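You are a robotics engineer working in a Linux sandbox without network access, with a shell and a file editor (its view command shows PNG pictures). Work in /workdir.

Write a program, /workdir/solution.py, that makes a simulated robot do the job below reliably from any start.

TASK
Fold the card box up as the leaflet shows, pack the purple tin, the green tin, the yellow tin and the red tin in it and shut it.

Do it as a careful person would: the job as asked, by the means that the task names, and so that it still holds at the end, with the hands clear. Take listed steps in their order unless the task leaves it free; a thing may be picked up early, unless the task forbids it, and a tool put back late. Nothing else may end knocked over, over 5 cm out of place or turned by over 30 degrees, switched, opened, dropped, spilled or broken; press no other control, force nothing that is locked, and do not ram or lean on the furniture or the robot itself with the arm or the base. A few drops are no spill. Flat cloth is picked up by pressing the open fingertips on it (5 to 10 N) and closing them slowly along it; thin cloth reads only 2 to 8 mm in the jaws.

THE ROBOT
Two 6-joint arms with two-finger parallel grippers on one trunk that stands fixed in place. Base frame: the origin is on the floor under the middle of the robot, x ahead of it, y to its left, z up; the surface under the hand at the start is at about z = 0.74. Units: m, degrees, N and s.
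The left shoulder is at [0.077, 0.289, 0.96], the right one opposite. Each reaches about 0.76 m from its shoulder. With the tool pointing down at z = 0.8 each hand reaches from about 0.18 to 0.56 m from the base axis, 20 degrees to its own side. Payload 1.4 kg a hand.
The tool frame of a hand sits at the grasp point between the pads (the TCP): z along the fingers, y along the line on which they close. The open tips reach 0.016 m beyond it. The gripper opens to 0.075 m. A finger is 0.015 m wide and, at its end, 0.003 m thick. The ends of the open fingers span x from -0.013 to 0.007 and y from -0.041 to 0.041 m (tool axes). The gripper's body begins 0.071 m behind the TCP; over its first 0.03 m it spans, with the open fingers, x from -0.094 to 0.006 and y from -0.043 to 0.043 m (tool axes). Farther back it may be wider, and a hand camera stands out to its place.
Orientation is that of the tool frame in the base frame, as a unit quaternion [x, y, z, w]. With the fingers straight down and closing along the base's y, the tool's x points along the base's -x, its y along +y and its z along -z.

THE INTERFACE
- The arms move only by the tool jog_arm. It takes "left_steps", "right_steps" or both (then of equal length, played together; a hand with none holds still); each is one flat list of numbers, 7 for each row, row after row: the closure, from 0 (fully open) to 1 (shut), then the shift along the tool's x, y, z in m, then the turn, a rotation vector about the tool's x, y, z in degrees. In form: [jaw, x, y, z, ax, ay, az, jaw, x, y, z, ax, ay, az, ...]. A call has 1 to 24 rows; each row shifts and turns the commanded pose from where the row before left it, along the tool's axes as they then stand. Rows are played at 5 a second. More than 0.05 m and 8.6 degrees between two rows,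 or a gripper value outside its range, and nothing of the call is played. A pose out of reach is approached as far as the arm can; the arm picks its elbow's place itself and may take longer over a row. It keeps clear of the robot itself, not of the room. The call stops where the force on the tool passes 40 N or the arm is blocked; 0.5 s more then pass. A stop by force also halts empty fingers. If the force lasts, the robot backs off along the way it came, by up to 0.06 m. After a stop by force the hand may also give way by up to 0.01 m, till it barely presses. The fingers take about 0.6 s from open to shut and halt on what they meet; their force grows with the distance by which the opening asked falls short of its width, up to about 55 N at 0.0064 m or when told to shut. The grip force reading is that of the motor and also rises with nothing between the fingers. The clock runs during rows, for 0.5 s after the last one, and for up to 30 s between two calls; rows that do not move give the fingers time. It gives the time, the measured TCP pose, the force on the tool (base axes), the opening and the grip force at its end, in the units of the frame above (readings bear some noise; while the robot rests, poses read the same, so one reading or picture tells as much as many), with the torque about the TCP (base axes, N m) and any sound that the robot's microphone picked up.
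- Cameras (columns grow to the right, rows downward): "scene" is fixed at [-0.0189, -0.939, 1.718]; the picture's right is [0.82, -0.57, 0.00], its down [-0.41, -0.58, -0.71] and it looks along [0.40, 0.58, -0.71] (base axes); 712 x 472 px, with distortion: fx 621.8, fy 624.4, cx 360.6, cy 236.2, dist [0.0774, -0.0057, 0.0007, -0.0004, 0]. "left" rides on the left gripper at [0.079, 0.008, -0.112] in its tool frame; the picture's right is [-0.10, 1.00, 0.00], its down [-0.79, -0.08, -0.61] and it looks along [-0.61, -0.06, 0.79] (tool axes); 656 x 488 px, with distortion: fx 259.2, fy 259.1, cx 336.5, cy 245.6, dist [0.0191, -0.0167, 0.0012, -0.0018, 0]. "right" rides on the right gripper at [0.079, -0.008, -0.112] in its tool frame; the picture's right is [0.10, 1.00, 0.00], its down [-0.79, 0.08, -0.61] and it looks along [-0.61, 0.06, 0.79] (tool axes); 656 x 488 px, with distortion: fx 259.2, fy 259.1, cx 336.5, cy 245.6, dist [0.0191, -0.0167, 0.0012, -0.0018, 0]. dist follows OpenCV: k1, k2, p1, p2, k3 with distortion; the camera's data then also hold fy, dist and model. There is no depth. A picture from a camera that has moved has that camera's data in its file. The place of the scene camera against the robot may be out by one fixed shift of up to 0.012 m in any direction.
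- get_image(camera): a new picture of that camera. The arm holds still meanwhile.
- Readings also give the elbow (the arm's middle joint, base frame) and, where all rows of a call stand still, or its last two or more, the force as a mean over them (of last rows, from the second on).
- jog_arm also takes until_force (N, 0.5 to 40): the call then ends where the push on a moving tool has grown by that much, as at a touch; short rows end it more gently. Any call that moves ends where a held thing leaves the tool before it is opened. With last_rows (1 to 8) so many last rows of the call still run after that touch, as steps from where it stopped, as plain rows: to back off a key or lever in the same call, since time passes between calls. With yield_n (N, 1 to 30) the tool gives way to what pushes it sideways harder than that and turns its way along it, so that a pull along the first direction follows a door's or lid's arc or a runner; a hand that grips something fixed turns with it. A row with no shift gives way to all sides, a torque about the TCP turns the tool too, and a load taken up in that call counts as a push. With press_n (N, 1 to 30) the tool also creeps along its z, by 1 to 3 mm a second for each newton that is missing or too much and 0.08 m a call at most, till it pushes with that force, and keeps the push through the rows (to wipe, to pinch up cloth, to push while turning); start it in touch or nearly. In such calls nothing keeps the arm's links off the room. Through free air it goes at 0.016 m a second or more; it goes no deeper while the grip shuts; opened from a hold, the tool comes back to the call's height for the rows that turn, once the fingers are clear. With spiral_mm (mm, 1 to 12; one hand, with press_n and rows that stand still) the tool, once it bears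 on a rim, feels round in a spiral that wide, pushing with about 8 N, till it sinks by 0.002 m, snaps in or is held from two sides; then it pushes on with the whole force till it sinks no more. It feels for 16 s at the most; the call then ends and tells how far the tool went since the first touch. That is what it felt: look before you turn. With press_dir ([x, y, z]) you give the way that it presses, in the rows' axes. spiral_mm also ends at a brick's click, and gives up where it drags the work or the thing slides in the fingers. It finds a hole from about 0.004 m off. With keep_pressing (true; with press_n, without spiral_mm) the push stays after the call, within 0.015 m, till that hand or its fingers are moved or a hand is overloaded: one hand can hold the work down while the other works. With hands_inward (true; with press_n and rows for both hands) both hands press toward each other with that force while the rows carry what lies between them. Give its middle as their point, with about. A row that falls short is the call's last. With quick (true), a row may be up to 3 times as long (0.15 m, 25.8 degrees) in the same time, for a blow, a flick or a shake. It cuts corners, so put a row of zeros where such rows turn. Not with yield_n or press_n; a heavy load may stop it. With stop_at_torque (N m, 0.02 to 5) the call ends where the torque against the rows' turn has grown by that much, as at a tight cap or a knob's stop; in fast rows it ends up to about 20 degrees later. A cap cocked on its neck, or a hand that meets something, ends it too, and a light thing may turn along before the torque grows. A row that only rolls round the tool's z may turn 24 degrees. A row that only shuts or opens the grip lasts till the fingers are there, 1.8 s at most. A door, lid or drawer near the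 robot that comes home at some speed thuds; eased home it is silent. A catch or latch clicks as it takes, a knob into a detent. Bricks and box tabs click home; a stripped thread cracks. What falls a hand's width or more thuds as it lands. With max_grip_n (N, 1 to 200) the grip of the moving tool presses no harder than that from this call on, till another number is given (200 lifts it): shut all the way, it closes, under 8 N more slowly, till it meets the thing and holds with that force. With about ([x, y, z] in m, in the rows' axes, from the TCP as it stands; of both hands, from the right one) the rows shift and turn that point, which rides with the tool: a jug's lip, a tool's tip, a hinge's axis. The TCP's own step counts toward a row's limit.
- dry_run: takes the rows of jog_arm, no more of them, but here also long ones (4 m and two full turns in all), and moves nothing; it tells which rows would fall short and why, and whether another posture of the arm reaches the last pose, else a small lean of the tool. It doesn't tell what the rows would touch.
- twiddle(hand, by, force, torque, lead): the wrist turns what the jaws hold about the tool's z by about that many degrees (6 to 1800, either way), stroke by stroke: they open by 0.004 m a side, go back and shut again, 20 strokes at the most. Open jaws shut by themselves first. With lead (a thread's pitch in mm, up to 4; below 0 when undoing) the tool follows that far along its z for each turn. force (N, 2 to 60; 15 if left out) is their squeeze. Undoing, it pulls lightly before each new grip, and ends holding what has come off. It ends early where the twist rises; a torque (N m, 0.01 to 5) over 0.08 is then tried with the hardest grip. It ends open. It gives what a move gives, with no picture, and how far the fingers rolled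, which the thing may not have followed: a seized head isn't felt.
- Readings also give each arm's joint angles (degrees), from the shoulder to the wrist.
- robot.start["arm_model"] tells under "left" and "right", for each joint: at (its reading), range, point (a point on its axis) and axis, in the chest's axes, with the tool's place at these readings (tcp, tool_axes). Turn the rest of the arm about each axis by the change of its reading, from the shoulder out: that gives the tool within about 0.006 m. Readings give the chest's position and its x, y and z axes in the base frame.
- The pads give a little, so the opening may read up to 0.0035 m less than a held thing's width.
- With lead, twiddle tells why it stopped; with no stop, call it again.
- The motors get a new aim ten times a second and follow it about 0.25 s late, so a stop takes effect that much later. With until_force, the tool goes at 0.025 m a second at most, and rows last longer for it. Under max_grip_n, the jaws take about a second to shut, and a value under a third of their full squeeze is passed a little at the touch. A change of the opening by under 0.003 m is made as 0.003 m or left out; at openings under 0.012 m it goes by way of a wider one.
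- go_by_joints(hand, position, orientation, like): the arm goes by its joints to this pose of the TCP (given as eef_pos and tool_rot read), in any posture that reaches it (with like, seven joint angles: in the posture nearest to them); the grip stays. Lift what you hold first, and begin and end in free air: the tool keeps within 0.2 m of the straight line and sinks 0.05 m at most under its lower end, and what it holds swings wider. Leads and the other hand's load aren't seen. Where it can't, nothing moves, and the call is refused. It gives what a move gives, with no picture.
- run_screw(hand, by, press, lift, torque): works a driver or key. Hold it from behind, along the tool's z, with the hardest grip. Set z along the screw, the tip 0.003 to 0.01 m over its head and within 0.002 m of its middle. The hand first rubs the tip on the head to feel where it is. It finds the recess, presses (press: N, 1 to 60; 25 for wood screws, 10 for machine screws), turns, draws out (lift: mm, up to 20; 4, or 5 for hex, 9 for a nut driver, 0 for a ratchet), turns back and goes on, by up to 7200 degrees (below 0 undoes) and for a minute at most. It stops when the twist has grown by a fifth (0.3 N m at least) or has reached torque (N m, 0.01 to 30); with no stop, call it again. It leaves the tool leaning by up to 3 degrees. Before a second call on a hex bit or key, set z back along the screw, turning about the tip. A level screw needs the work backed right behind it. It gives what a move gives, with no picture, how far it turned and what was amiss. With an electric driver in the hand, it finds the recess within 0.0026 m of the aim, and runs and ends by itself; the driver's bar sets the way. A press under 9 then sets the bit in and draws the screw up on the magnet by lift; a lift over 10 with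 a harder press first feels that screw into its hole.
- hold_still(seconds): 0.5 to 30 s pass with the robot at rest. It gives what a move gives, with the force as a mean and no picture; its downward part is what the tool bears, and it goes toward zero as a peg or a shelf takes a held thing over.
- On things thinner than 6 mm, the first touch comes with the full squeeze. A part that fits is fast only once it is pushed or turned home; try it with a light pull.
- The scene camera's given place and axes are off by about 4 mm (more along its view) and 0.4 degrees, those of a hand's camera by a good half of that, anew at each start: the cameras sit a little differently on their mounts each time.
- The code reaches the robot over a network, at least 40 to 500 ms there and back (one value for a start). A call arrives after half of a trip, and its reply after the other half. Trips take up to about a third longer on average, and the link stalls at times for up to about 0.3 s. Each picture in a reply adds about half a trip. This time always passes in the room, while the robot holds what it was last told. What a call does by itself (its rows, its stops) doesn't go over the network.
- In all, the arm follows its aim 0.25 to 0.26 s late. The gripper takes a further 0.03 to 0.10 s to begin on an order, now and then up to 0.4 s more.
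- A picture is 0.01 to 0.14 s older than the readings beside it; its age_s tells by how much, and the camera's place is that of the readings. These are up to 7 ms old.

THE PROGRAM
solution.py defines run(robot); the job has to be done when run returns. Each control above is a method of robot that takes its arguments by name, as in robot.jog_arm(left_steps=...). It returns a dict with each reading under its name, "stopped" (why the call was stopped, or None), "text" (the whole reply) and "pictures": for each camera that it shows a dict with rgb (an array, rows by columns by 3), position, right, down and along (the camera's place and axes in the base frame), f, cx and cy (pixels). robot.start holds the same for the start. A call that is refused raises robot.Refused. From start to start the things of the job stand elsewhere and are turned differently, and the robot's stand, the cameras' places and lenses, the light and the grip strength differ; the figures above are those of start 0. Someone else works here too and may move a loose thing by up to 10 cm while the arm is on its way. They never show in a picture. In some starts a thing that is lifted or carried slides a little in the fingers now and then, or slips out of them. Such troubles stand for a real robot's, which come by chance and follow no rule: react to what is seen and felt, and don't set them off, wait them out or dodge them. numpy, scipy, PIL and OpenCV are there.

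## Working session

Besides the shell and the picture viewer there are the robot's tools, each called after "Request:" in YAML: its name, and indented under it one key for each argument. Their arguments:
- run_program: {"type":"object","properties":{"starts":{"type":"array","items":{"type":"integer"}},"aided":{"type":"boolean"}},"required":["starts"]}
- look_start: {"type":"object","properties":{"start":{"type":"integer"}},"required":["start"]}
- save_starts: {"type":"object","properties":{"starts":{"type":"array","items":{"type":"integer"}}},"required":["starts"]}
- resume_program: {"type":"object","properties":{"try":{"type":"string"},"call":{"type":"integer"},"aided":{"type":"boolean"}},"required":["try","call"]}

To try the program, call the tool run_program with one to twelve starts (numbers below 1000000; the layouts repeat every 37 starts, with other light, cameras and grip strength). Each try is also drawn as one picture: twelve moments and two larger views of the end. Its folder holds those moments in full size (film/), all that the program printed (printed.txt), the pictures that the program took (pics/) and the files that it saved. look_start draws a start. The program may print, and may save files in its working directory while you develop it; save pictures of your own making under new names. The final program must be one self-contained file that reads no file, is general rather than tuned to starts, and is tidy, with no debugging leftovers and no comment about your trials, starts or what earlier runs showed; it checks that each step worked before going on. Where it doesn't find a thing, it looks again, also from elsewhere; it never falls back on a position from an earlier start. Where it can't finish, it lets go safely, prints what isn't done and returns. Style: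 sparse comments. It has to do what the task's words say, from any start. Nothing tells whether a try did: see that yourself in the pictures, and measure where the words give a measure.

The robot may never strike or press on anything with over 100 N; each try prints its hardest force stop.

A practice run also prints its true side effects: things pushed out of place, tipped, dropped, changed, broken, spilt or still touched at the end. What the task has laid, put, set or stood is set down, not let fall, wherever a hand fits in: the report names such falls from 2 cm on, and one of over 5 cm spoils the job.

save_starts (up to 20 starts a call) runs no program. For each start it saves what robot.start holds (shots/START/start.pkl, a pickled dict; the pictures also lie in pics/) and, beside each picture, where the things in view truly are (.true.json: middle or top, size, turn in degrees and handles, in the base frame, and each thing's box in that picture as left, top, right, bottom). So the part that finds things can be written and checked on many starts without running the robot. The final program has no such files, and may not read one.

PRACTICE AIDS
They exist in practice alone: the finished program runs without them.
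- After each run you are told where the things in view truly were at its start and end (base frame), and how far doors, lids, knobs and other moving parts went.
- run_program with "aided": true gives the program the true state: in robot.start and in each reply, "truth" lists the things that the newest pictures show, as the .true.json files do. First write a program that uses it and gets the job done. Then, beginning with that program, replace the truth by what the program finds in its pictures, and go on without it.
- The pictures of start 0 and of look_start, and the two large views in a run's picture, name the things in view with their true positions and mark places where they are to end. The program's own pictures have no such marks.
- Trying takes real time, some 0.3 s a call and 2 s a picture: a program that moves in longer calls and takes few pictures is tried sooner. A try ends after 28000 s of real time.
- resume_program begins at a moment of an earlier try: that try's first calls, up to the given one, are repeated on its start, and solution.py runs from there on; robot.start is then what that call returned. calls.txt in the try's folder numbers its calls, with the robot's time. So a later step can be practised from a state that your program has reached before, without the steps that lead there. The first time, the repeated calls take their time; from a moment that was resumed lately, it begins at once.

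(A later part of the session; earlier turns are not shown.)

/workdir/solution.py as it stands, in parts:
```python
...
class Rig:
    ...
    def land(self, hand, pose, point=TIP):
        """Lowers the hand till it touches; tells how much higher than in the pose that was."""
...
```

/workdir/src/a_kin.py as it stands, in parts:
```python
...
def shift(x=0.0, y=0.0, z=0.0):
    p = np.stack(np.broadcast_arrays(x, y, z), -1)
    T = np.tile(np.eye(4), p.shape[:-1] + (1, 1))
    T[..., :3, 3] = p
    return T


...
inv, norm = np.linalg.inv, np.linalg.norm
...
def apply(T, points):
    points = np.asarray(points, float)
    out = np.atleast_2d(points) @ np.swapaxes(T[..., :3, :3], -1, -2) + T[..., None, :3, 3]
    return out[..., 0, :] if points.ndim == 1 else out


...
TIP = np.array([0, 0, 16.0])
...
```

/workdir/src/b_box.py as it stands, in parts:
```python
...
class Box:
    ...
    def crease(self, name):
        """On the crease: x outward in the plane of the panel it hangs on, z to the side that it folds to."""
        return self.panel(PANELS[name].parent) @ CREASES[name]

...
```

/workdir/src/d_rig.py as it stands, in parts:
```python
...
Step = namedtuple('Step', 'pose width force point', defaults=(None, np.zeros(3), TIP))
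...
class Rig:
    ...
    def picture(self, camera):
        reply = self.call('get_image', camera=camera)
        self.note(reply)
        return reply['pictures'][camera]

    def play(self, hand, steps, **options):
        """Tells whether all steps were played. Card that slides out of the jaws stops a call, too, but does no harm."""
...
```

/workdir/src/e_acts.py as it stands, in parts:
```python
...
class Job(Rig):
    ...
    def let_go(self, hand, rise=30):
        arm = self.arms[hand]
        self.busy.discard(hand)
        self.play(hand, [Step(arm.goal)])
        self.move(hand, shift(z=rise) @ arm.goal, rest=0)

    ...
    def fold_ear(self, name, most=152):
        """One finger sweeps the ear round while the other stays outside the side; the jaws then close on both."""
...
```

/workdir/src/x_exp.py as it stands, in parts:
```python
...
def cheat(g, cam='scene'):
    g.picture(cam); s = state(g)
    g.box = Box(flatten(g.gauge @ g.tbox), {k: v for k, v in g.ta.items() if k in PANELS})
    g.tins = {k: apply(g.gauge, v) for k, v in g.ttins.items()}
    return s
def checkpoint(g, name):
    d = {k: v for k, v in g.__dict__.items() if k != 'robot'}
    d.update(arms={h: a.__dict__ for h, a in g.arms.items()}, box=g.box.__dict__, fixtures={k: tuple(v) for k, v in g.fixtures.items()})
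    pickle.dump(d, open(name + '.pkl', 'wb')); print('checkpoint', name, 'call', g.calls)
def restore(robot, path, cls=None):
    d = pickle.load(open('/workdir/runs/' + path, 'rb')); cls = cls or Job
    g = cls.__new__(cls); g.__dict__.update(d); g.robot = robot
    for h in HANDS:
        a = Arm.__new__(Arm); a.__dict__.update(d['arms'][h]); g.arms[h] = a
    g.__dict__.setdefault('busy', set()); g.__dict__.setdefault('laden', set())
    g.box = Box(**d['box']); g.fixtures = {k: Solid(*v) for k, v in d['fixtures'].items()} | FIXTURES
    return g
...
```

```bash
cd /workdir && cat src/e_acts.py src/x_exp.py tmp/r.py
```

```text
def toe(R):
    """The lowest point of the shut fingertips, in the tool's frame."""
    return np.stack(np.broadcast_arrays(-0.5 + 7.5 * np.clip(-R[..., 2, 0] / 0.09, -1, 1), 0, 16), -1)


def placed(R, point):
    """Poses turned as R that have this point of the tool at R's origin."""
    return R @ shift(*np.moveaxis(-np.asarray(point, float), -1, 0))


def along(T, *vector):
    return (T[..., :3, :3] @ np.stack(np.broadcast_arrays(*vector), -1)[..., None].astype(float))[..., 0]


Task = namedtuple('Task', 'hand poses cost conditions')
HOLD_GAPE = 50.0
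ROLL = ('front', 'top', 'inner', 'near front ear', 'far front ear')
SKIN = np.array([(x, y * (3 + 0.22 * d), 16 - d) for d in range(0, 41, 4) for x in (7, -8 - 0.9 * d) for y in (-1, 1)])


class Job(Rig):
    def holds(self, hand, xs, ys, push, box=None):
        """Ways to press on the blank with both fingertips."""
        x, y, roll, tilt = grid(xs, ys, np.arange(-180, 180, 30), [-45, -35, -25, -12, 0, 12, 25, 35, 45])
        R = self.box.pose @ shift(x, y, CARD) @ rz(roll) @ ry(tilt) @ DOWN
        conditions = dict(width=HOLD_GAPE, force=np.array([0, 0, -push]), point=toe(R), touch=FLAT_PANELS, box=box)
        return Task(hand, placed(R, toe(R)), abs(tilt) / 150, conditions)

    def pair(self, work, hold, what, lever=None):
        """The best way for one hand to work while the other holds."""
        scores = [self.rate(task.hand, task.poses, **task.conditions) for task in (work, hold)]
        a, b = shortlist(scores[0], work.cost, 24), shortlist(scores[1], hold.cost, 400)
        if len(a) == 0 or len(b) == 0:
            raise Trouble(f'found no way for the {(hold if len(a) else work).hand} hand to {what}')
        gap = apart(*(self.bulk(task.hand, task.poses[rows], **rows_of(task.conditions, rows, len(task.poses))) for task, rows in ((work, a), (hold, b))))
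        score = np.minimum(gap, np.minimum.outer(scores[0][a], scores[1][b]))
        cost = work.cost[a] + hold.cost[b].T + (lever(a, b) if lever else 0)
        i, j = np.unravel_index(np.argmax(merit(score, cost)), score.shape)
        print('  pair', what, work.hand, 'work %.2f hold %.2f gap %.2f cost %.2f' % (scores[0][a[i]], scores[1][b[j]], gap[i, j], cost[i, j]))
        if score[i, j] < 0.05:
            raise Trouble(f'found no room for both hands to {what}')
        return a[i], hold.poses[b[j], 0]

    def hold(self, hand, pose, push, side=np.zeros(3)):
        arm, point = self.arms[hand], toe(pose)
        self.go(hand, shift(z=25) @ pose, HOLD_GAPE)
        self.land(hand, pose, point)
        pose = shift(*(apply(arm.pose, point) - apply(pose, point))) @ pose
        force = np.array([0, 0, -0.7 * push])
        for share in (0, 1):
            self.play(hand, [Step(pose, None, force + share * side, point)] * 3)
            force[2] -= np.clip(push + arm.force[2], -10, 10)
        self.busy.add(hand)
        print('  hold', hand, apply(inv(self.box.pose) @ arm.pose, point).round(), 'tilt %.0f' % np.degrees(np.arccos(-pose[2, 2])), arm.force.round())

    def let_go(self, hand, rise=30):
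        arm = self.arms[hand]
        self.busy.discard(hand)
        self.play(hand, [Step(arm.goal)])
        self.move(hand, shift(z=rise) @ arm.goal, rest=0)

    def pry(self, hand, G, length, touch, vs):
        """Starts a flat flap off the table: one fingertip presses behind the crease, the other pad turns the edge up."""
        arm = self.arms[hand]
        v, facing, cant, most = grid(vs, [-1, 1], [-25, -12, 0, 12, 25], [17, 22, 27, 32])
        lean = np.linspace(0, 1, 3) * (most + 3) - 3
        R = G @ shift(length - 69, v, CARD) @ ry(-lean) @ rx(cant) @ rz(90 * facing) @ DOWN
        heel = toe(R[:, :1]) + facing[..., None] * [0, 40, 0]
        i = self.choose(hand, placed(R, heel), GAPE, abs(cant) / 60 + (32 - most) / 30 + abs(v) / 500, 'start a fold', touch=touch,
                        force=along(G, -np.array([0, 5, 5]), 0, -28), point=heel)
        v, facing, cant, most, corner = v[i, 0], facing[i, 0], cant[i, 0], most[i, 0], heel[i, 0] * [1, 0, 1]
        print('  v', v, 'facing', facing, 'cant', cant, 'most', most)

        def inner(width):
            return corner + [0, facing * (width / 2 + 2.5), 0]

        def at(u, z, lean, point):
            return placed(G @ shift(u, v, z) @ ry(-lean) @ rx(cant) @ rz(90 * facing) @ DOWN, point)

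        def log(tag, cam='scene'):
            self.picture(cam); T = inv(G) @ arm.pose
            print('  ', tag, 'w %.1f f %.0f' % (arm.width, arm.squeeze), apply(T, inner(arm.width)).round(1), (G[:3, :3].T @ arm.force).round(), 'b %.1f' % (-facing * np.degrees(np.arcsin(T[2, 1]))), state(self))

        outer = corner - [0, facing * GAPE / 2, 0]
        self.go(hand, at(length + 8, 22, -3.5, outer), GAPE)
        before = self.box.pose
        self.look(hand)
        G = self.box.pose @ inv(before) @ G
        G = shift(z=self.land(hand, at(length + 8, 0, -3.5, outer), outer)) @ G
        u, v = apply(inv(G) @ arm.pose, inner(GAPE))[:2]
        force = np.array([0, 0, -20.0])

        def bear(leans, widths, width=0, **options):
            steps = [Step(at(u, CARD, b, inner(w)), w if width is None else width, along(G, *force), inner(w)) for b, w in zip(leans, widths)]
            self.play(hand, steps, **options)

        for _ in range(2):
            bear([-2.8] * 3, [GAPE] * 3, None)
            force[2] -= np.clip(31 + arm.force[2], -10, 10)
        bear([-2.8] * 5, [GAPE - 6] * 5, max_grip_n=11)
        log('squeeze')
        for n, b in enumerate(np.arange(2, most + 1, 5)):
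            force[0] = -np.clip(b + 1, 0, 5)
            force[2] -= 0.5 * np.clip(31 + arm.force[2], -6, 6)
            bear([b - 3.3, b - 1.6, b, b], [arm.width] * 4, max_grip_n=9.5 + n % 2 * 0.5)
        log(b)
        u, width, full = apply(inv(G) @ arm.pose, inner(arm.width))[0], arm.width, force.copy()
        steps = []
        for t in np.linspace(0, 1, 9)[1:]:
            w = width + (GAPE - width) * min(1, 2 * t)
            steps.append(Step(at(u, CARD, most * (1 - t) + 8 * t, inner(w)), w, along(G, *(0.7 * full * [(1 - t) ** 2, 0, 1 - t * t])), inner(w)))
        self.play(hand, steps + [Step(at(u, 30, 8, inner(GAPE)))] * 2, max_grip_n=200)
        log('back')

    def fold_side(self, name):
        hand, length, end = 'right', LENGTHS[name], name[:-4]
        touch = (name, 'base', end + 'front ear', end + 'back ear')
        s = 1 if end == 'far ' else -1
        if self.box.angles[name] < 8:
            self.pry(hand, self.box.crease(name) @ shift(z=-CARD / 2), length, touch, [-30, 0, 30])
            self.box.angles[name] = 19
            cheat(self)
        rest = self.box.angles[name]

        def corner(angle):
            return np.array([length * cos(angle) + 1.5 * sin(angle), 1.5 + length * sin(angle) - 1.5 * cos(angle)])

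        low = max(2, corner(rest)[1] - 16)
        under = corner(rest)[1] - low
        way = [(corner(rest)[0] + 12, low, 0, 0)] + [(corner(rest)[0] + 1, low, push, 0) for push in (1, 3, 5)]
        way += [(*(corner(a) + [2, -under]), 6, 0) for a in np.arange(rest + 6, 75, 6) if corner(a)[1] - under < 30]
        way += [(u, 31, 6, 0) for u in np.arange(way[-1][0] - 7, -16, -7)] + [(-22, 29, 6, 2), (-27, 26, 6, 5)]
        way = np.array(way)
        G = self.box.crease(name) @ shift(z=-CARD / 2)
        v, facing, lean, cant, wide = grid(s * np.array([-50, -30, -10]), [-1, 1], [-15, -8, -3, 3, 10], [-35, -20, -10, 0, 10, 20, 35], [0, 1])
        R = ry(-lean) @ rx(cant) @ rz(90 * facing) @ DOWN
        u, z, push, _ = way[[0, 3, -7, -1]].T
        gape = wide * np.interp(u, (-30, 0, 35), (20, 35, GAPE))
        nose = toe(G @ R) + (facing * np.where(wide, -gape / 2, 3))[..., None] * [0, 1, 0]
        conditions = dict(width=gape, force=along(G, -push, 0, 0), point=nose, touch=touch, box=self.box.but({name: np.array([rest, rest, 80, 138])}))
        cost = abs(cant) / 200 + (lean + 15) / 60 - 0.15 * wide + 9 * wide * (low - GAPE * sin(lean) < 6)
        work = Task(hand, placed(G @ shift(u, v, z) @ R, nose), cost, conditions)
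        hold = self.holds(OTHER[hand], s * np.array([-30, -10, 10]), [-10, 15, 40, 60], 25)
        spot = apply(inv(G) @ hold.poses[:, 0], TIP)
        i, pose = self.pair(work, hold, 'fold the ' + name, lambda a, b: abs(v[a] - spot[b, 1]) / 300 - spot[b, 0] / 400)
        print('  v', v[i], 'facing', facing[i], 'lean', lean[i], 'cant', cant[i], 'wide', wide[i])
        R, nose, v, facing, wide = R[i, 0], nose[i, 0], v[i, 0], facing[i, 0], wide[i, 0]

        def at(u, z, push=0, down=0):
            gape = wide * np.interp(u, (-30, 0, 35), (20, 35, GAPE))
            point = np.array([nose[0], facing * (-gape / 2 if wide else 3), nose[2]])
            return Step(placed(G @ shift(u, v, z) @ R, point), gape, along(G, -push, 0, -down), point)

        def log(tag):
            self.picture('scene'); a = self.arms[hand]
            print('  ', tag, apply(inv(G) @ a.pose, nose * [1, a.width / 75 if wide else 1, 1]).round(1), (G[:3, :3].T @ a.force).round(), state(self))

        self.go(hand, at(way[0, 0], low + 30).pose, wide * GAPE)
        self.hold(OTHER[hand], pose, 25, along(G, 2, 0, 0))
        self.play(hand, [at(way[0, 0], low + 12)] + [at(*row) for row in way] + [at(*way[-1])] * 3)
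        log('over')
        self.call('hold_still', seconds=5)
        self.play(hand, [at(-20, 30, 4), at(-5, 32, 2), at(15, 34), at(25, 45), at(25, 70)])
        self.let_go(OTHER[hand])
        self.box.angles[name] = 78
        log('done')

    def fold_ear(self, name, most=152):
        """One finger sweeps the ear round while the other stays outside the side; the jaws then close on both."""
        side, front = PANELS[name].parent, 'front' in name
        hand, rest = 'left' if front else 'right', self.box.angles[name]
        box = self.box.but({side: 85 if front else 90})
        E = box.crease(name)
        inward = -np.sign(E[2, 1])
        H = E @ rx(90 * inward)
        angles = np.r_[rest - 24, rest - 12, np.linspace(rest, most, 17)]
        x = 42 * cos(angles) + 1.5 * sin(angles)
        y = 42 * sin(angles) - 1.5 * cos(angles) - np.interp(angles, (70, 100), (5, 0))
        gape = np.maximum(y + np.interp(angles, (110, 140), (17, 2.5)), 14)
        tilt, swing, cant = grid([30, 36, 42, 50], [-24, -12, 0, 12, 24], [-10, 0, 10])
        point = np.stack(np.broadcast_arrays(-8, -inward * gape / 2, 16), -1)
        poses = placed(H @ shift(x, inward * y, 0) @ rz(swing * np.interp(angles, (60, 130), (1, 0.3))) @ rx(cant) @ ori(180, tilt, 180), point)
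        push = np.interp(angles, (rest - 12, rest + 10, 100, 140), (0, 0.8, 0.8, 0))
        force = along(H, -push * sin(angles), inward * push * cos(angles), 0)
        key = np.arange(0, len(angles), 3)
        conditions = dict(width=gape[key], force=force[key], point=point[key], touch=(name, side), box=box.but({name: np.maximum(angles[key], rest)}))
        cost = abs(tilt - 44) / 30 + abs(swing) / 60 + abs(cant) / 30
        hold = self.holds(OTHER[hand], [-30, 0, 30], [-30, -65, -112] if front else [20, 50], 14)
        i, pose = self.pair(Task(hand, poses[:, key], cost, conditions), hold, 'fold the ' + name)
        print('  tilt', tilt[i], 'swing', swing[i], 'cant', cant[i])
        steps = [Step(*step) for step in zip(poses[i], gape, force, point)]
        self.go(hand, shift(z=45) @ steps[0].pose, gape[0])
        self.hold(OTHER[hand], pose, 14)
        half = np.searchsorted(angles, 70)
        self.play(hand, [Step(shift(z=20) @ steps[0].pose), steps[0]] + steps[:half] + [steps[half]] * 3)
        self.picture(hand); print('  half', state(self))
        self.play(hand, steps[half:] + steps[-1:] * 8)
        self.picture(hand); print('  over', (H[:3, :3].T @ (self.arms[hand].pose - steps[-1].pose)[:3, 3]).round(), 'w %.0f' % self.arms[hand].width, state(self))
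        back = [step._replace(force=np.zeros(3)) for step in steps[:half - 1:-1]]
        self.play(hand, back + [Step(shift(z=z) @ back[-1].pose) for z in (0, 20, 45)])
        self.box.angles[name] = 88
        self.let_go(OTHER[hand])
        self.picture(hand); print('  done', state(self))

    def start_front(self, hand='left'):
        self.pry(hand, self.box.crease('top') @ shift(z=-CARD / 2), 60, ('front', 'top', 'inner'), [-47, -15, 0, 15, 47])
        self.box.angles.update(top=6, inner=6)

    def follow(self, hand, steps, chunk=2, watch=None):
        """Plays the steps a few at a time, pushing harder or less as the soft wrist lags or leads."""
        arm, bias = self.arms[hand], np.zeros(3)
        for k in range(0, len(steps), chunk):
            part = [step._replace(force=step.force + bias) for step in steps[k:k + chunk]]
            if not self.play(hand, part + part[-1:]):
                raise Trouble(f'the {hand} hand was stopped')
            last = part[-1]
            bias = np.clip(bias + 0.15 * (apply(last.pose, last.point) - apply(arm.pose, last.point)), -5, 5)
            if watch: watch(k, last, bias)
        return bias

    def fold_front(self):
        """One finger rolls the front wall up and over the ears, then the other backs it from outside."""
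        hand, arm = 'left', self.arms['left']
        G = self.box.crease('front') @ shift(z=-CARD / 2)
        # The wall's three angles; then the tool's tilt, its opening, the fingertip's overlap and its push inward and up.
        way = np.array([(0, 2, 8, 35, 0, 12, 0, -1), (0, 2, 8, 35, 0, 12, 2, -1), (1, 6, 17, 35, 0, 24, 5, -1), (15, 12, 28, 35, 0, 22, 3, 0),
                        (42, 14, 29, 35, 30, 13, 2, 0.5), (72, 12, 24, 38, 50, 9, 2, -1), (88, 16, 28, 38, 60, 8, 2.5, -2),
                        (87, 26, 54, 34, 60, 9, 0.5, -4), (85, 26, 88, 24, 48, 14, -1, -4), (88, 32, 114, 10, 30, 14, -1, -3),
                        (90, 45, 120, 2, 16, 16, 0, -2), (90, 58, 118, 0, 15, 10, 0, 0)], float)
        stage = np.arange(0.75, len(way) - 0.9, 0.25)
        *angles, tilt, gape, overlap, push, lift = (np.interp(stage, np.arange(len(way)), column) for column in way.T)
        edge = apply(inv(G) @ self.box.but(dict(zip(ROLL, angles))).panel('inner'), [0, 194.5, 0])
        heading = np.maximum(sum(angles), 102 - tilt)
        u = edge[:, 0] - overlap * cos(heading) + np.interp(heading, (150, 200), (3, 0)) + 12 * (stage < 1)
        z = np.maximum(edge[:, 2] - overlap * sin(heading), 0.5)
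        v, facing, first, last = grid([-35, -15, 15, 35], [-1, 1], [-25, -12, 0, 12, 25], np.arange(-45, 46, 11.25))
        R = G @ shift(u, v, z) @ ry(tilt) @ rx(first + (last - first) * np.clip((stage - 9.5) / 1.5, 0, 1)) @ rz(90 * facing) @ DOWN
        point = (facing * gape / 2)[..., None] * [0, 1, 0] + TIP + (toe(R) - TIP) * (z < 15)[:, None]
        poses, force = placed(R, point), along(G, -push, 0, lift)
        key = np.arange(1, len(stage), 4)
        box = self.box.but({name: a[key] for name, a in zip(ROLL, angles)})
        roll = Task(hand, poses[:, key], abs(first) / 60 + abs(last) / 120 + abs(v) / 150,
                    dict(width=gape[key], force=force[key], point=point[:, key], box=box, touch=ROLL + ('base',)))
        cost = roll.cost + np.clip(1 - self.rate(hand, roll.poses, **roll.conditions), 0, None)[:, None] * 2
        i, press = self.pair(Task(hand, poses[:, -1:], cost, dict(width=15, touch=ROLL + ('base',))), self.ridge('right'), 'press the tabs home')
        same = (v == v[i]) & (facing == facing[i]) & (last == last[i])
        hold = self.holds('right', [-20, 0, 20], [-65, -50, -35], 25)
        i, pose = self.pair(roll._replace(cost=roll.cost + 99 * ~same), hold, 'fold the front wall')
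        print('  v', v[i], 'facing', facing[i], 'cant', first[i], last[i])

        def log(tag, step, bias=np.zeros(3)):
            if tag in (2, 4, 8, 12, 20, 28, 32, 36, 40) or isinstance(tag, str):
                self.picture('right'); T = inv(G) @ arm.pose
                print('  ', tag, 'w%.0f f%.0f' % (arm.width, arm.squeeze), apply(inv(G) @ step.pose, step.point)[::2].round(), apply(T, step.point)[::2].round(), (G[:3, :3].T @ arm.force)[::2].round(), ' '.join('%.0f' % self.ta[k] for k in ROLL + ('near side', 'far side')))

        self.go(hand, shift(z=25) @ poses[i, 0], 0)
        self.hold('right', pose, 25)
        rise = self.land(hand, poses[i, 0], point[i, 0])
        steps = [Step(*step) for step in zip(shift(z=rise) @ poses[i], gape, force, point[i])]
        self.follow(hand, steps, 2, log)
        self.play(hand, steps[-1:] * 3)
        self.box.angles.update(front=90, top=60, inner=120)
        for end in ('near ', 'far '):
            self.box.angles.update({end + 'side': 88, end + 'front ear': 90})
        self.let_go('right')
        self.busy.add(hand)
        log('let go', steps[-1]); print(state(self)); self.press = press; checkpoint(self, 'rolled')
        self.latch_front(press)

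    def latch_front(self, pose):
        """The left hand keeps the inner wall lightly pinched while the right one presses its tabs home."""
        left, right = self.arms['left'], self.arms['right']
        G = self.box.crease('front') @ shift(z=-CARD / 2)
        self.go('right', shift(z=20) @ pose, 0)
        self.land('right', pose)
        pose, force = shift(*(apply(right.pose, TIP) - apply(pose, TIP))) @ pose, np.array([0, 0, -15.0])
        self.heard = ''
        for n, push in enumerate((25, 30, 34, 34, 36, 36, 37, 37)):
            for _ in range(2):
                self.play('right', [Step(pose, 0, force)] * 3)
                force[2] -= 0.8 * np.clip(push + right.force[2], -10, 10)
            self.play('left', [Step(left.goal, 0)] * 7, max_grip_n=5 + 2 * (n % 2))
            self.picture('right'); print('  ', push, right.force.round(), 'w%.1f f%.0f' % (left.width, left.squeeze), apply(inv(G) @ right.pose, TIP).round(1), ' '.join('%s=%.1f' % (k, self.ta[k]) for k in ROLL[:3]), self.heard)
            if self.heard.count('click') >= 2:
                break
        self.box.angles.update(top=90, inner=90)
        self.let_go('right')
        self.play('left', [Step(left.goal, 30)] * 4, max_grip_n=200)
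        self.let_go('left', 60)

    def ridge(self, hand):
        """Ways to press on the front wall's top."""
        G = self.box.crease('front') @ shift(z=-CARD / 2)
        v, facing, swing, tilt, cant = grid([-55, -40, -25, 25, 40, 55], [-1, 1], [-40, -20, 0, 20, 40], [-25, -12, 0], np.arange(-45, 46, 15))
        R = G @ shift(-5, v, np.array([58, 85])) @ ry(tilt) @ rx(cant) @ rz(90 + 90 * facing + swing) @ DOWN
        box = self.box.but(dict(front=90, top=60, inner=120))
        conditions = dict(width=0, force=np.array([(0, 0, -34), (0, 0, 0)]), touch=ROLL, box=box)
        return Task(hand, placed(R, TIP), abs(tilt) / 50 + abs(cant) / 100 + abs(swing) / 100 + abs(v) / 200, conditions)

    def look(self, hand):
        B, n = local(self, hand)
        print('  look', n, untwist(inv(self.box.pose) @ B).round(1) if n else '')
        if n > 40:
            tip = self.arms[hand].pose[:3, 3]
            F = flatten(B)
            self.box.pose = shift(*(tip - apply(F @ inv(B), tip))[:2], 0) @ F


FLAT_PANELS = ('base', 'front', 'top', 'inner', 'back', 'lid')


import pickle, os, time
NAMES = {'card box ' + k: v for k, v in {'front wall': 'front', 'wall top': 'top', 'inner wall': 'inner', 'back wall': 'back', 'lid': 'lid', 'tuck flap': 'tuck'}.items()}
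for _a, _b in (('right', 'near'), ('left', 'far')):
    for _c, _d in (('side', 'side'), ('front ear', 'front ear'), ('back ear', 'back ear'), ('lid wing', 'wing')):
        NAMES[f'card box {_a} {_c}'] = f'{_b} {_d}'
def _note(g, reply):
    g.truth = reply.get('truth') or []
    if not hasattr(g, 'ta'): g.ta = {}; g.tbox = None; g.ttins = {}
    g.fresh = set()
    for t in g.truth:
        n = t['name']
        if 'now' in t:
            k = NAMES.get(n, 'tuck' if 'flap' in n else n); g.ta[k] = t['now']; g.fresh.add(k)
        elif n.endswith(' tin'): g.ttins[n] = np.array(t['centre']) * 1000 - [0, 0, 10]
        elif n == 'card box':
            c = np.array(t['centre']) * 1000; yaw = t['yaw'] - 180; num = den = 0
            for u in g.truth:
                k = NAMES.get(u['name'])
                if k in PANELS and PANELS[k].parent == 'base':
                    m = PANELS[k].hinge; d = np.array(u['pivot'][:2]) * 1000 - c[:2]
                    num += m[0] * d[1] - m[1] * d[0]; den += m[0] * d[0] + m[1] * d[1]
            if den > 10000 and t['tilt'] < 3: yaw = (atan(num, den) + ((yaw + 180) % 360 - 180)) / 2
            g.tbox = shift(c[0], c[1], TABLE) @ rz(yaw); g.ttilt = t['tilt']; g.tz = c[2]
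Rig.note = _note
def state(g):
    D = inv(g.box.pose) @ g.gauge @ g.tbox
    return 'box d(%.0f %.0f %.1f) t%s ' % (D[0, 3], D[1, 3], atan(D[1, 0], D[0, 0]), g.ttilt) + ' '.join(
        '%s%s%.0f' % (''.join(w[0] for w in k.split()) if ' ' in k else k, '=' if k in g.fresh else '~', v) for k, v in g.ta.items() if abs(v) > 0.7 and (k in g.fresh or abs(v) > 10))
def cheat(g, cam='scene'):
    g.picture(cam); s = state(g)
    g.box = Box(flatten(g.gauge @ g.tbox), {k: v for k, v in g.ta.items() if k in PANELS})
    g.tins = {k: apply(g.gauge, v) for k, v in g.ttins.items()}
    return s
def checkpoint(g, name):
    d = {k: v for k, v in g.__dict__.items() if k != 'robot'}
    d.update(arms={h: a.__dict__ for h, a in g.arms.items()}, box=g.box.__dict__, fixtures={k: tuple(v) for k, v in g.fixtures.items()})
    pickle.dump(d, open(name + '.pkl', 'wb')); print('checkpoint', name, 'call', g.calls)
def restore(robot, path, cls=None):
    d = pickle.load(open('/workdir/runs/' + path, 'rb')); cls = cls or Job
    g = cls.__new__(cls); g.__dict__.update(d); g.robot = robot
    for h in HANDS:
        a = Arm.__new__(Arm); a.__dict__.update(d['arms'][h]); g.arms[h] = a
    g.__dict__.setdefault('busy', set()); g.__dict__.setdefault('laden', set())
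    g.box = Box(**d['box']); g.fixtures = {k: Solid(*v) for k, v in d['fixtures'].items()} | FIXTURES
    return g
def leaflet(x, y, yaw=-3):
    return Solid(shift(x, y, TABLE) @ rz(yaw) @ ry(20) @ shift(40, 0, 140), np.array([40, 210, 141]), 0)
def begin(robot, cls=None):
    g = (cls or Job)(robot); g.note(robot.start); g.gauge = np.eye(4); g.box = Box(g.tbox); cheat(g)
    g.fixtures['leaflet'] = leaflet(g.box.pose[0, 3] + 175, g.box.pose[1, 3])
    for h in ('right', 'left'):
        g.park(OTHER[h]); s = -SIDE[h]
        for p, R in (([0, -20 * s, 170], ori(0, 10, 30 * s)), ([0, -20 * s, 120], ori(70 * s, 25, 70 * s)), ([-20, -30 * s, 60], ori(100 * s, 10, 0)),
                     ([0, -10 * s, 70], ori(40 * s, 35, 90 * s)), ([20, -40 * s, 140], ori(-10 * s, 25, 0)), ([10, -60 * s, 60], ori(-50 * s, 15, 60 * s))):
            g.go(h, g.box.pose @ shift(*p) @ R @ shift(*-TIP)); f = g.survey(h)
    g.gauge = g.box.pose @ inv(g.tbox)
    print('gauge', untwist(inv(g.tbox) @ g.box.pose).round(1), [a.cal[:6].round(1) for a in g.arms.values()], [a.sag.round(2) for a in g.arms.values()])
    return g
def local(g, h):
    a = g.arms[h]; f = fit_flat(g.picture(h), inv(a.camera(a.links)) @ g.box.pose)
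    return (a.camera(a.links) @ f[0], f[1]) if f else (None, 0)
def why(g, hand, poses, width, force=None, point=TIP, box=None, touch=(), top=2, ease=0):
    arm = g.arms[hand]; q, slack = arm.solve(poses); pushed = q if force is None else arm.loaded(q, force, point)
    parts = {'j%d' % (j + 1): np.minimum(np.minimum(q, pushed) - LOWEST, HIGHEST - np.maximum(q, pushed))[..., j] / 8 for j in range(6)}
    parts['reach'] = np.minimum(slack, np.minimum(q, pushed)[..., 2] - FORE_BEND - 12) / 10
    c = arm.balls(q, np.broadcast_to(width, slack.shape)); need = np.minimum(0.2 * FROM_TIP, 20)
    for name, solid in (g.fixtures | {n: tin_solid(p) for n, p in g.tins.items()} | (box or g.box).solids()).items():
        gap = distance(solid, c) - RADII
        parts[name] = (np.where(ON_FINGER, np.inf, gap / need) if name in touch else np.where(FROM_TIP > 15, gap / need, np.inf) if name == 'table' else gap / (need + 4)).min(-1)
    parts['trunk'] = (distance(BOARD, balls(hand, pushed, np.broadcast_to(width, slack.shape))) - RADII - 7).min(-1) / 12
    tot = np.min([v.min(-1) for v in parts.values()], 0)
    for i in np.argsort(-tot)[:top]:
        print('  why', hand, i, ' '.join('%s[%d]=%.2f' % (k, v[i].argmin(), v[i].min()) for k, v in sorted(parts.items(), key=lambda kv: kv[1][i].min())[:3]))
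_rate = Rig.rate
def _rate2(g, hand, poses, width, **k):
    s = _rate(g, hand, poses, width, **k)
    if s.max() < getattr(g, 'explain', 0.3) and len(s) > 2: why(g, hand, poses, width, **k)
    return s
Rig.rate = _rate2
def run(robot):
    g=restore(robot,'041_start1/ears.pkl')
    g.fold_front(); print(cheat(g)); checkpoint(g,'front')
    for name in ('near back ear','far back ear'):
        g.fold_ear(name,156); cheat(g)
    checkpoint(g,'tray')
```

```bash
cd /workdir
cat tools/mock.py tools/dev.py tools/mk.sh tools/montage.py src/c_see.py; cat runs/045_start1/solution.py 2>/dev/null | tail -40; ls runs/045_start1
```

```text
"""Kinematic stand-in: python3 tools/mock.py START [ckpt]"""
import sys, os, json, pickle, numpy as np
sys.path.insert(0,'/workdir'); sys.path.insert(0,'/workdir/tools')
import solution as S
from dev import truth
from scipy.spatial.transform import Rotation as Rot
class Mock:
    class Refused(Exception): pass
    def __init__(s,n):
        s.start=pickle.load(open(f'/workdir/shots/{n}/start.pkl','rb')); s.start['truth']=list(truth(n).values())
        s.T={h:S.tool_pose(s.start,h) for h in S.HANDS}; s.w={h:0.075 for h in S.HANDS}; s.rows=0
    def reply(s):
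        r=dict(s.start); r['stopped']=None; r['text']=''
        for h in S.HANDS:
            r[h+'_eef_pos']=(s.T[h][:3,3]/1000).tolist(); r[h+'_tool_rot']=Rot.from_matrix(s.T[h][:3,:3]).as_quat().tolist(); r[h+'_grip_width']=s.w[h]
        return r
    def jog_arm(s,**a):
        for h in S.HANDS:
            R=np.reshape(a.get(h+'_steps',[]),(-1,7)); assert len(R)<=24; s.rows+=len(R)
            for r in R:
                assert 0<=r[0]<=1 and np.linalg.norm(r[1:4])<=0.05 and np.linalg.norm(r[4:])<=8.6,r
                s.T[h]=s.T[h]@S.twist(np.r_[r[1:4]*1000,r[4:]]); s.w[h]=0.075*(1-r[0])
        return s.reply()
    def hold_still(s,seconds): return s.reply()
    def get_image(s,camera): return {'pictures':s.start['pictures'],'truth':s.start['truth']}
if __name__=='__main__':
    os.makedirs('/workdir/tmp/mock',exist_ok=True); os.chdir('/workdir/tmp/mock')
    m=Mock(int(sys.argv[1]) if len(sys.argv)>1 else 1)
    if hasattr(S,'fit_flat'): S.fit_flat=lambda *a,**k: None
    old=S.restore
    def restore(robot,path,cls=None):
        g=old(robot,path,cls); m.T={h:a.command for h,a in g.arms.items()}; return g
    S.restore=restore; S.Rig.land=lambda s,h,p,pt=None:(s.move(h,p),0)[1]
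    S.cheat=lambda g,cam='scene':''
    S.run(m); print('rows',m.rows)
import json, numpy as np, cv2, pickle
from scipy.spatial.transform import Rotation as Rot
def loadpic(path):
    p=json.load(open(path.replace('.png','.json')))
    p={k:(np.array(v) if isinstance(v,list) else v) for k,v in p.items()}
    p['rgb']=cv2.imread(path)[:,:,::-1].copy()
    return p
def truth(s):
    T={}
    for c in ('scene','left','right'):
        for t in json.load(open(f'/workdir/shots/{s%37}/pics/000_{c}.true.json'))['things']: T[t['name']]=t
    return T
def boxpose(T):
    b=T['card box']; c=np.array(b['centre']); a=np.radians(b['yaw']-180)
    num=0;den=0
    for n,m in (('card box inner wall',(0,169.5)),('card box back wall',(0,-112.3)),('card box lid',(0,-219.4)),('card box right front ear',(-112.1,112.2)),('card box right back ear',(-112.1,-112.2)),('card box front wall',(0,112.3)),('card box right side',(-112.2,0)),('card box left side',(112.2,0))):
        if n in T:
            d=(np.array(T[n]['centre'])-c)[:2]*1000
            num+=m[0]*d[1]-m[1]*d[0]; den+=m[0]*d[0]+m[1]*d[1]
    a=np.arctan2(num,den)
    return c,a
def K(p): return np.array([[p['f'],0,p['cx']],[0,p['fy'],p['cy']],[0,0,1.]])
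def proj(p,P,R=None,t=None):
    R=np.array([p['right'],p['down'],p['along']]) if R is None else R
    t=p['position'] if t is None else t
    X=(np.asarray(P,float).reshape(-1,3)-t)@R.T
    return cv2.projectPoints(X,np.zeros(3),np.zeros(3),K(p),np.array(p['dist'],float))[0][:,0]
#!/bin/bash
cd /workdir; cat src/[a-w]_*.py src/x_exp.py "$@" > solution.py; python3 -m py_compile solution.py
import sys, cv2, numpy as np
def montage(files, cols, out, scale=1.0, crop=None):
    ims=[]
    for f in files:
        im=cv2.imread(f) if isinstance(f,str) else f
        if crop: im=im[crop[1]:crop[3],crop[0]:crop[2]]
        im=cv2.resize(im,None,fx=scale,fy=scale,interpolation=cv2.INTER_AREA if scale<1 else cv2.INTER_CUBIC)
        if isinstance(f,str):
            cv2.putText(im,f[-26:],(3,12),0,0.4,(0,255,255),1)
        ims.append(im)
    h=max(i.shape[0] for i in ims); w=max(i.shape[1] for i in ims)
    rows=(len(ims)+cols-1)//cols
    M=np.zeros((rows*h,cols*w,3),np.uint8)
    for k,i in enumerate(ims):
        M[k//cols*h:k//cols*h+i.shape[0],k%cols*w:k%cols*w+i.shape[1]]=i
    cv2.imwrite(out,M)
if __name__=='__main__':
    montage(sys.argv[4:],int(sys.argv[2]),sys.argv[1],float(sys.argv[3]))


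HALF_OUTLINE = [(0, 194.5), (31, 194.5), (32, 197.3), (63, 197.3), (64, 194.5), (80.5, 194.5), (83, 139), (88, 139), None,
                (89.5, 143.4), (125.5, 143.4), (135.7, 124), (135.7, 83.8), (137.7, 83.8), (137.7, -83.8), (135.7, -83.8),
                (135.7, -124), (125.5, -143.4), (89.5, -143.4), None, (83, -144.5), (93, -149), (104, -159), (113, -170),
                (120, -183), (124.3, -191), (124.3, -279.5), (83, -294), None, (76, -302), (65, -344.5), (0, -344.5)]

def samples(line, step=4.0):
    P, N = [], []
    for a, b in zip(line[:-1], line[1:]):
        if a is None or b is None: continue
        a, b = np.array(a, float), np.array(b, float); L = np.linalg.norm(b - a)
        n = int(L / step)
        for i in range(n):
            p = a + (b - a) * (i + 0.5) / n; t = (b - a) / L
            for m in (1, -1):
                P.append([m * p[0], p[1], 3.0]); N.append([-m * t[1], t[0], 0])
    return np.array(P), np.array(N)
RIM, RIM_N = samples(HALF_OUTLINE)

def project(p, X):
    z = np.maximum(X[..., 2], 1)
    x, y = X[..., 0] / z, X[..., 1] / z
    k1, k2, p1, p2, k3 = p['dist']
    r2 = np.minimum(x * x + y * y, 3.0)
    g = 1 + r2 * (k1 + r2 * (k2 + r2 * k3))
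    u = x * g + 2 * p1 * x * y + p2 * (r2 + 2 * x * x)
    v = y * g + p1 * (r2 + 2 * y * y) + 2 * p2 * x * y
    return np.stack([p['f'] * u + p['cx'], p['fy'] * v + p['cy']], -1)

def sample(im, uv):
    uv = uv.astype(np.float32)
    s = uv.shape[:-1]
    uv = uv.reshape(s[0], -1, 2)
    return cv2.remap(im, uv[..., 0], uv[..., 1], cv2.INTER_LINEAR, borderMode=cv2.BORDER_CONSTANT, borderValue=np.nan).reshape(s)

def fit_flat(p, V, mask=None, ranges=(30, 20, 12, 8, 5, 3, 3)):
    rgb = p['rgb'].astype(np.float32)
    sm = cv2.GaussianBlur(rgb, (0, 0), 0.8)
    F = np.log(sm[..., 0] + 8) - np.log(sm[..., 2] + 8)
    g = project(p, apply(V, np.array([[x, y, 3] for x in np.linspace(-80, 80, 9) for y in np.linspace(-280, 160, 20)])))
    lum = sm.sum(2)
    f = sample(F, g); l = sample(lum, g); ok = np.isfinite(f) & (l > 0.6 * np.nanpercentile(l, 80))
    card = np.median(f[ok])
    Cs = np.exp(-((F - card) / 0.22) ** 2).astype(np.float32)
    dark = cv2.dilate((lum < 0.42 * np.median(l[ok])).astype(np.uint8), np.ones((1, 1)))
    dark = cv2.dilate(cv2.morphologyEx(dark, cv2.MORPH_OPEN, np.ones((7, 7))), np.ones((7, 7)))
    if mask is not None: dark |= mask
    Cs[dark > 0] = np.nan
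    rel = sm[..., 0] - sm[..., 2] * np.exp(card - 0.5)
    rel = (rel / np.median(sample(rel, g)[ok])).astype(np.float32); rel[dark > 0] = np.nan
    V0 = V.copy()
    for R in ranges:
        X = apply(V, RIM); uv = project(p, X)
        t = project(p, apply(V, RIM + np.cross(RIM_N, [0, 0, 1]))) - uv
        n = np.c_[t[:, 1], -t[:, 0]]; n /= np.linalg.norm(n, axis=1)[:, None] + 1e-9
        n *= np.sign(((project(p, apply(V, RIM + RIM_N)) - uv) * n).sum(1))[:, None]
        w = 4 if R > 3 else 2
        s = np.arange(-R - w, R + w + .1, 0.5)
        prof = sample(Cs if R > 3 else rel, uv[:, None] + n[:, None] * s[None, :, None])
        k = 2 * w
        step = sum(prof[:, k - i:len(s) - k - i] - prof[:, k + i:len(s) - k + i] for i in range(1, k + 1)) / k
        step = np.nan_to_num(step, nan=-1)
        j = step.argmax(1); best = step.max(1); d = s[k:-k][j]
        good = (best > 0.35) & (X[:, 2] > 30) & (j > 0) & (j < step.shape[1] - 1)
        if good.sum() < 20: return None
        target = uv + n * d[:, None]
        for it in range(4):
            X = apply(V, RIM); uv = project(p, X)
            r = ((target - uv) * n).sum(1)
            J = np.stack([((project(p, apply(twist(e * 1e-2), X)) - uv) * n).sum(1) / 1e-2 for e in np.eye(6)], 1)
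            W = good / (1 + (r / max(0.7, R / 5)) ** 2) ** 2
            e0 = untwist(V @ inv(V0))
            pr = np.array([1 / 15] * 3 + [1 / 4] * 3) ** 2 * max(1, R / 3) ** 2
            H = J.T @ (J * W[:, None]) + np.diag(pr)
            V = twist(np.linalg.solve(H, J.T @ (W * r) - pr * e0)) @ V
    inl = good & (abs(r) < 1.5)
    return V, inl.sum(), np.sqrt(np.mean(r[inl] ** 2)), np.linalg.inv(H)
                     ([0, -10 * s, 70], ori(40 * s, 35, 90 * s)), ([20, -40 * s, 140], ori(-10 * s, 25, 0)), ([10, -60 * s, 60], ori(-50 * s, 15, 60 * s))):
            g.go(h, g.box.pose @ shift(*p) @ R @ shift(*-TIP)); f = g.survey(h)
    g.gauge = g.box.pose @ inv(g.tbox)
    print('gauge', untwist(inv(g.tbox) @ g.box.pose).round(1), [a.cal[:6].round(1) for a in g.arms.values()], [a.sag.round(2) for a in g.arms.values()])
    return g
def local(g, h):
    a = g.arms[h]; f = fit_flat(g.picture(h), inv(a.camera(a.links)) @ g.box.pose)
    return (a.camera(a.links) @ f[0], f[1]) if f else (None, 0)
def why(g, hand, poses, width, force=None, point=TIP, box=None, touch=(), top=3):
    arm = g.arms[hand]; q, slack = arm.solve(poses); pushed = q if force is None else arm.loaded(q, force, point)
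    parts = {'j%d' % (j + 1): np.minimum(np.minimum(q, pushed) - LOWEST, HIGHEST - np.maximum(q, pushed))[..., j] / 8 for j in range(6)}
    parts['reach'] = np.minimum(slack, np.minimum(q, pushed)[..., 2] - FORE_BEND - 12) / 10
    c = arm.balls(q, np.broadcast_to(width, slack.shape)); need = np.minimum(0.2 * FROM_TIP, 20)
    for name, solid in (g.fixtures | {n: tin_solid(p) for n, p in g.tins.items()} | (box or g.box).solids()).items():
        gap = distance(solid, c) - RADII
        parts[name] = (np.where(ON_FINGER, np.inf, gap / need) if name in touch else np.where(FROM_TIP > 15, gap / need, np.inf) if name == 'table' else gap / (need + 4)).min(-1)
    parts['trunk'] = (distance(BOARD, balls(hand, pushed, np.broadcast_to(width, slack.shape))) - RADII - 7).min(-1) / 12
    tot = np.min([v.min(-1) for v in parts.values()], 0)
    for i in np.argsort(-tot)[:top]:
        print('  why', hand, i, ' '.join('%s[%d]=%.2f' % (k, v[i].argmin(), v[i].min()) for k, v in sorted(parts.items(), key=lambda kv: kv[1][i].min())[:3]))
_rate = Rig.rate
def _rate2(g, hand, poses, width, **k):
    s = _rate(g, hand, poses, width, **k)
    if s.max() < getattr(g, 'explain', 0.3): why(g, hand, poses, width, **k)
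    return s
Rig.rate = _rate2
def run(robot):
    g=restore(robot,'044_start1/pressed.pkl')
    h='left'; a=g.arms[h]; r=g.arms['right']; G=g.box.crease('front')@shift(z=-1.5)
    def log(t,cam='right'):
        g.picture(cam); print(t,'w%.1f f%.0f'%(a.width,a.squeeze),apply(inv(G)@a.pose,TIP).round(1),a.force.round(),r.force.round(),' '.join('%s=%.1f'%(k,g.ta[k]) for k in('front','top','inner') if k in g.fresh),[l for l in g.text.split('\n') if 'sound' in l or 'click' in l or 'heard' in l] or '')
    T=a.goal
    for w in (18,14,11,8):
        g.play(h,[Step(T,w)]*5,max_grip_n=200); log(w)
    g.play(h,[Step(T,18)]*5); T=shift(z=-10)@T; g.play(h,[Step(T,18)]*3); log('low')
    for f in (4,7,11,16):
        g.play(h,[Step(T,0)]*8,max_grip_n=f); log('f%d'%f)
    print(g.text[-600:])
    g.play(h,[Step(T,30)]*5); log('opened')
    g.let_go('right'); log('free')
calls.txt
film
film.png
pics
printed.txt
solution.py
```

View /workdir/start0/pics/000_scene.png

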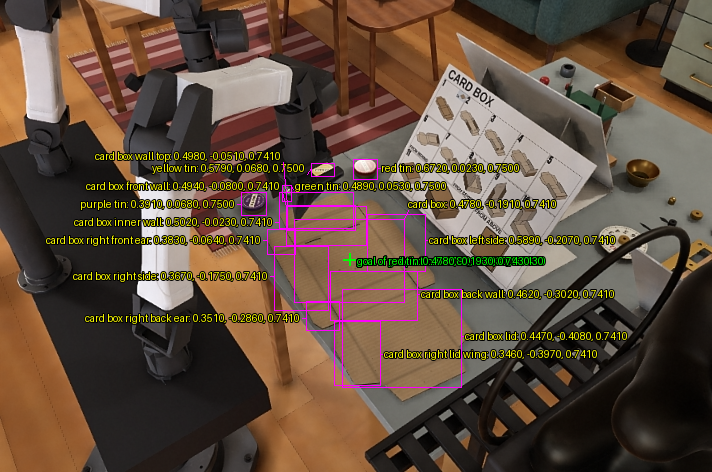

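```bash
cd /workdir && cat > tmp/r.py <<'EOF'
def run(robot):
    g=restore(robot,'044_start1/pressed.pkl')
    g.heard=''
    h='left'; a=g.arms[h]; r=g.arms['right']; G=g.box.crease('front')@shift(z=-1.5)
    def log(t,cam='right'):
        g.picture(cam); print(t,'w%.1f f%.0f'%(a.width,a.squeeze),apply(inv(G)@a.pose,TIP).round(1),a.force.round(),r.force.round(),' '.join('%s=%.1f'%(k,g.ta[k]) for k in('front','top','inner') if k in g.fresh),g.heard)
    T=a.goal
    g.play(h,[Step(T,18)]*5,max_grip_n=200); T=shift(z=-10)@T; g.play(h,[Step(T,18)]*3); log('low')
    for f in (4,7,9,11):
        g.play(h,[Step(T,0)]*8,max_grip_n=f); log('f%d'%f)
        if 'click' in g.heard: break
    g.let_go('right')
    g.play(h,[Step(T,30)]*5,max_grip_n=200); g.let_go('left',60); g.busy=set()
    print(cheat(g)); checkpoint(g,'front')
    for name in ('near back ear','far back ear'):
        g.fold_ear(name,156); cheat(g)
    checkpoint(g,'tray')
EOF
tools/mk.sh tmp/r.py && echo ok
```

```text
ok
```

Request:
resume_program:
  try: "044_start1"
  call: 229
  aided: true

```text
start 1: the program ran to its end; ended at 456 s after 53 calls; force stops 0; side effects: none; picture: runs/051_start1/film.png
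truly, at the start (base frame, m): card box middle [0.372, -0.068, 0.741], turned 170.0 degrees; purple tin middle [0.247, 0.244, 0.75], turned 68.0 degrees; card box inside top [0.372, -0.07, 0.743], turned 170.0 degrees; green tin middle [0.344, 0.269, 0.75], turned -8.0 degrees; yellow tin middle [0.422, 0.243, 0.75], turned -84.0 degrees; red tin middle [0.509, 0.229, 0.75], turned -97.0 degrees; card box right side middle [0.262, -0.049, 0.741], turned to 0.0 degrees (shut 90.0, open 0.0); card box right front ear middle [0.281, 0.061, 0.741], turned to -0.0 degrees (shut 90.0, open 0.0); card box front wall middle [0.392, 0.042, 0.741], turned to -0.0 degrees (shut 90.0, open 0.0); card box wall top middle [0.396, 0.071, 0.741], turned to -0.0 degrees (shut 90.0, open 0.0); card box right back ear middle [0.243, -0.16, 0.741], turned to 0.0 degrees (shut 90.0, open 0.0); card box inner wall middle [0.401, 0.099, 0.741], turned to -0.0 degrees (shut 90.0, open 0.0); card box back wall middle [0.353, -0.179, 0.741], turned to -0.0 degrees (shut 90.0, open 0.0); card box left side middle [0.483, -0.087, 0.741], turned to 0.0 degrees (shut 90.0, open 0.0); card box left front ear middle [0.502, 0.023, 0.741], turned to -0.0 degrees (shut 90.0, open 0.0); card box right lid wing middle [0.234, -0.27, 0.741], turned to 0.0 degrees (shut 90.0, open 0.0)
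truly, at the end (base frame, m): card box middle [0.369, -0.058, 0.742], turned 160.0 degrees; purple tin middle [0.247, 0.244, 0.75], turned 68.0 degrees; card box inside top [0.368, -0.059, 0.743], turned 160.0 degrees; green tin middle [0.344, 0.269, 0.75], turned -8.0 degrees; yellow tin middle [0.422, 0.243, 0.75], turned -84.0 degrees; red tin middle [0.509, 0.229, 0.75], turned -97.0 degrees; card box left back ear middle [0.399, -0.159, 0.772], turned to 86.8 degrees (shut 90.0, open 0.0); card box right side middle [0.285, -0.027, 0.767], turned to 83.7 degrees (shut 90.0, open 0.0); card box right front ear middle [0.342, 0.045, 0.77], turned to 82.3 degrees (shut 90.0, open 0.0); card box inner wall middle [0.402, 0.032, 0.798], turned to 67.9 degrees (shut 90.0, open 0.0); card box front wall middle [0.404, 0.039, 0.761], turned to 51.1 degrees (shut 90.0, open 0.0); card box wall top middle [0.41, 0.054, 0.785], turned to 38.0 degrees (shut 90.0, open 0.0); card box back wall middle [0.33, -0.163, 0.742], turned to 0.0 degrees (shut 90.0, open 0.0); card box left front ear middle [0.458, 0.003, 0.772], turned to 82.3 degrees (shut 90.0, open 0.0); card box left side middle [0.455, -0.089, 0.767], turned to 78.3 degrees (shut 90.0, open 0.0); card box right back ear middle [0.276, -0.125, 0.77], turned to 64.6 degrees (shut 90.0, open 0.0)
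truly, parts that move: card box right side turns from 90 (shut) to 0 (open) degrees: 0 at the start, 0 to 88.4 on the way, 83.7 at the end; card box right front ear turns from 90 (shut) to 0 (open) degrees: -0 at the start, -0 to 90.1 on the way, 82.3 at the end; card box front wall turns from 90 (shut) to 0 (open) degrees: -0 at the start, -0 to 90.5 on the way, 51.1 at the end; card box wall top turns from 90 (shut) to 0 (open) degrees: -0 at the start, -0 to 72.2 on the way, 38 at the end; card box right back ear turns from 90 (shut) to 0 (open) degrees: 0 at the start, -6 to 117.1 on the way, 64.6 at the end; card box inner wall turns from 90 (shut) to 0 (open) degrees: -0 at the start, -0 to 119.5 on the way, 67.9 at the end; card box back wall turns from 90 (shut) to 0 (open) degrees: -0 at the start, -0.8 to -0 on the way, 0 at the end; card box left side turns from 90 (shut) to 0 (open) degrees: 0 at the start, 0 to 88.4 on the way, 78.3 at the end
low w18.1 f0 [-1.6 13.7 17. ] [ 0. -0. -2.] [ -2.  -1. -36.] front=89.3 top=72.2 inner=100.8 
f4 w12.9 f6 [-2.2 13.4 16.9] [ 1. -0. -3.] [ -2.  -0. -36.] front=89.8 top=70.6 inner=103.4 
f7 w12.9 f6 [-2.2 13.4 16.9] [ 0.  1. -3.] [ -2.  -0. -36.] front=89.7 top=70.6 inner=103.4 
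f9 w12.9 f6 [-2.1 13.5 16.8] [ 0.  1. -3.] [ -2.  -0. -36.] front=89.6 top=70.7 inner=103.4 
f11 w12.6 f10 [-2.7 13.4 16.9] [ 1. -2. -0.] [ -2.  -0. -36.] front=89.6 top=70.6 inner=103.7 
box d(3 -1 1.0) t0 ns=84 nfe=83 front=53 top=39 inner=70 fs=80 ffe=83 fbe=-1
checkpoint front call 246
  pair fold the near back ear right work 1.14 hold 1.07 gap 1.01 cost 0.81
  tilt [50] swing [12] cant [-10]
  land left -2.5 F -1.1 -> -5.1 rise 1.5 [-1.4  2. ]
  hold left [-1. 20.  5.] tilt 12 [ -1.  -1. -11.]
  half box d(0 -0 -0.1) t0 ns=86 nfe=84 front=52 top=39 nbe=80 inner=70 fs=80 ffe=82
  over [ 11. -17.  -7.] w 22 box d(1 12 -6.9) t0 ns=81 nfe=81 front=51 top=38 nbe=117 inner=68 fs=79 ffe=82
  done box d(1 12 -7.0) t0 ns=84 nfe=82 front=51 top=38 nbe=65 inner=68 fs=79 ffe=82
  pair fold the far back ear right work 1.50 hold 1.04 gap 1.46 cost 0.23
  tilt [42] swing [0] cant [0]
  land left -2.5 F -1.1 -> -5.3 rise 1.2 [-2.1  0.7]
  hold left [-31.  18.   5.] tilt 25 [ -2.   2. -13.]
  half box d(0 0 0.0) t0 ns=84 nfe=82 front=51 top=38 nbe=65 inner=68 fs=81 ffe=82 fbe=79
  over [-0.  2. -2.] w 21 box d(0 0 0.1) t0 ns=84 nfe=82 front=51 top=38 nbe=65 inner=68 fs=85 ffe=83 fbe=157
  done box d(0 0 0.2) t0 ns=84 nfe=82 front=51 top=38 nbe=65 inner=68 fs=78 ffe=82 fbe=87
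checkpoint tray call 282
```

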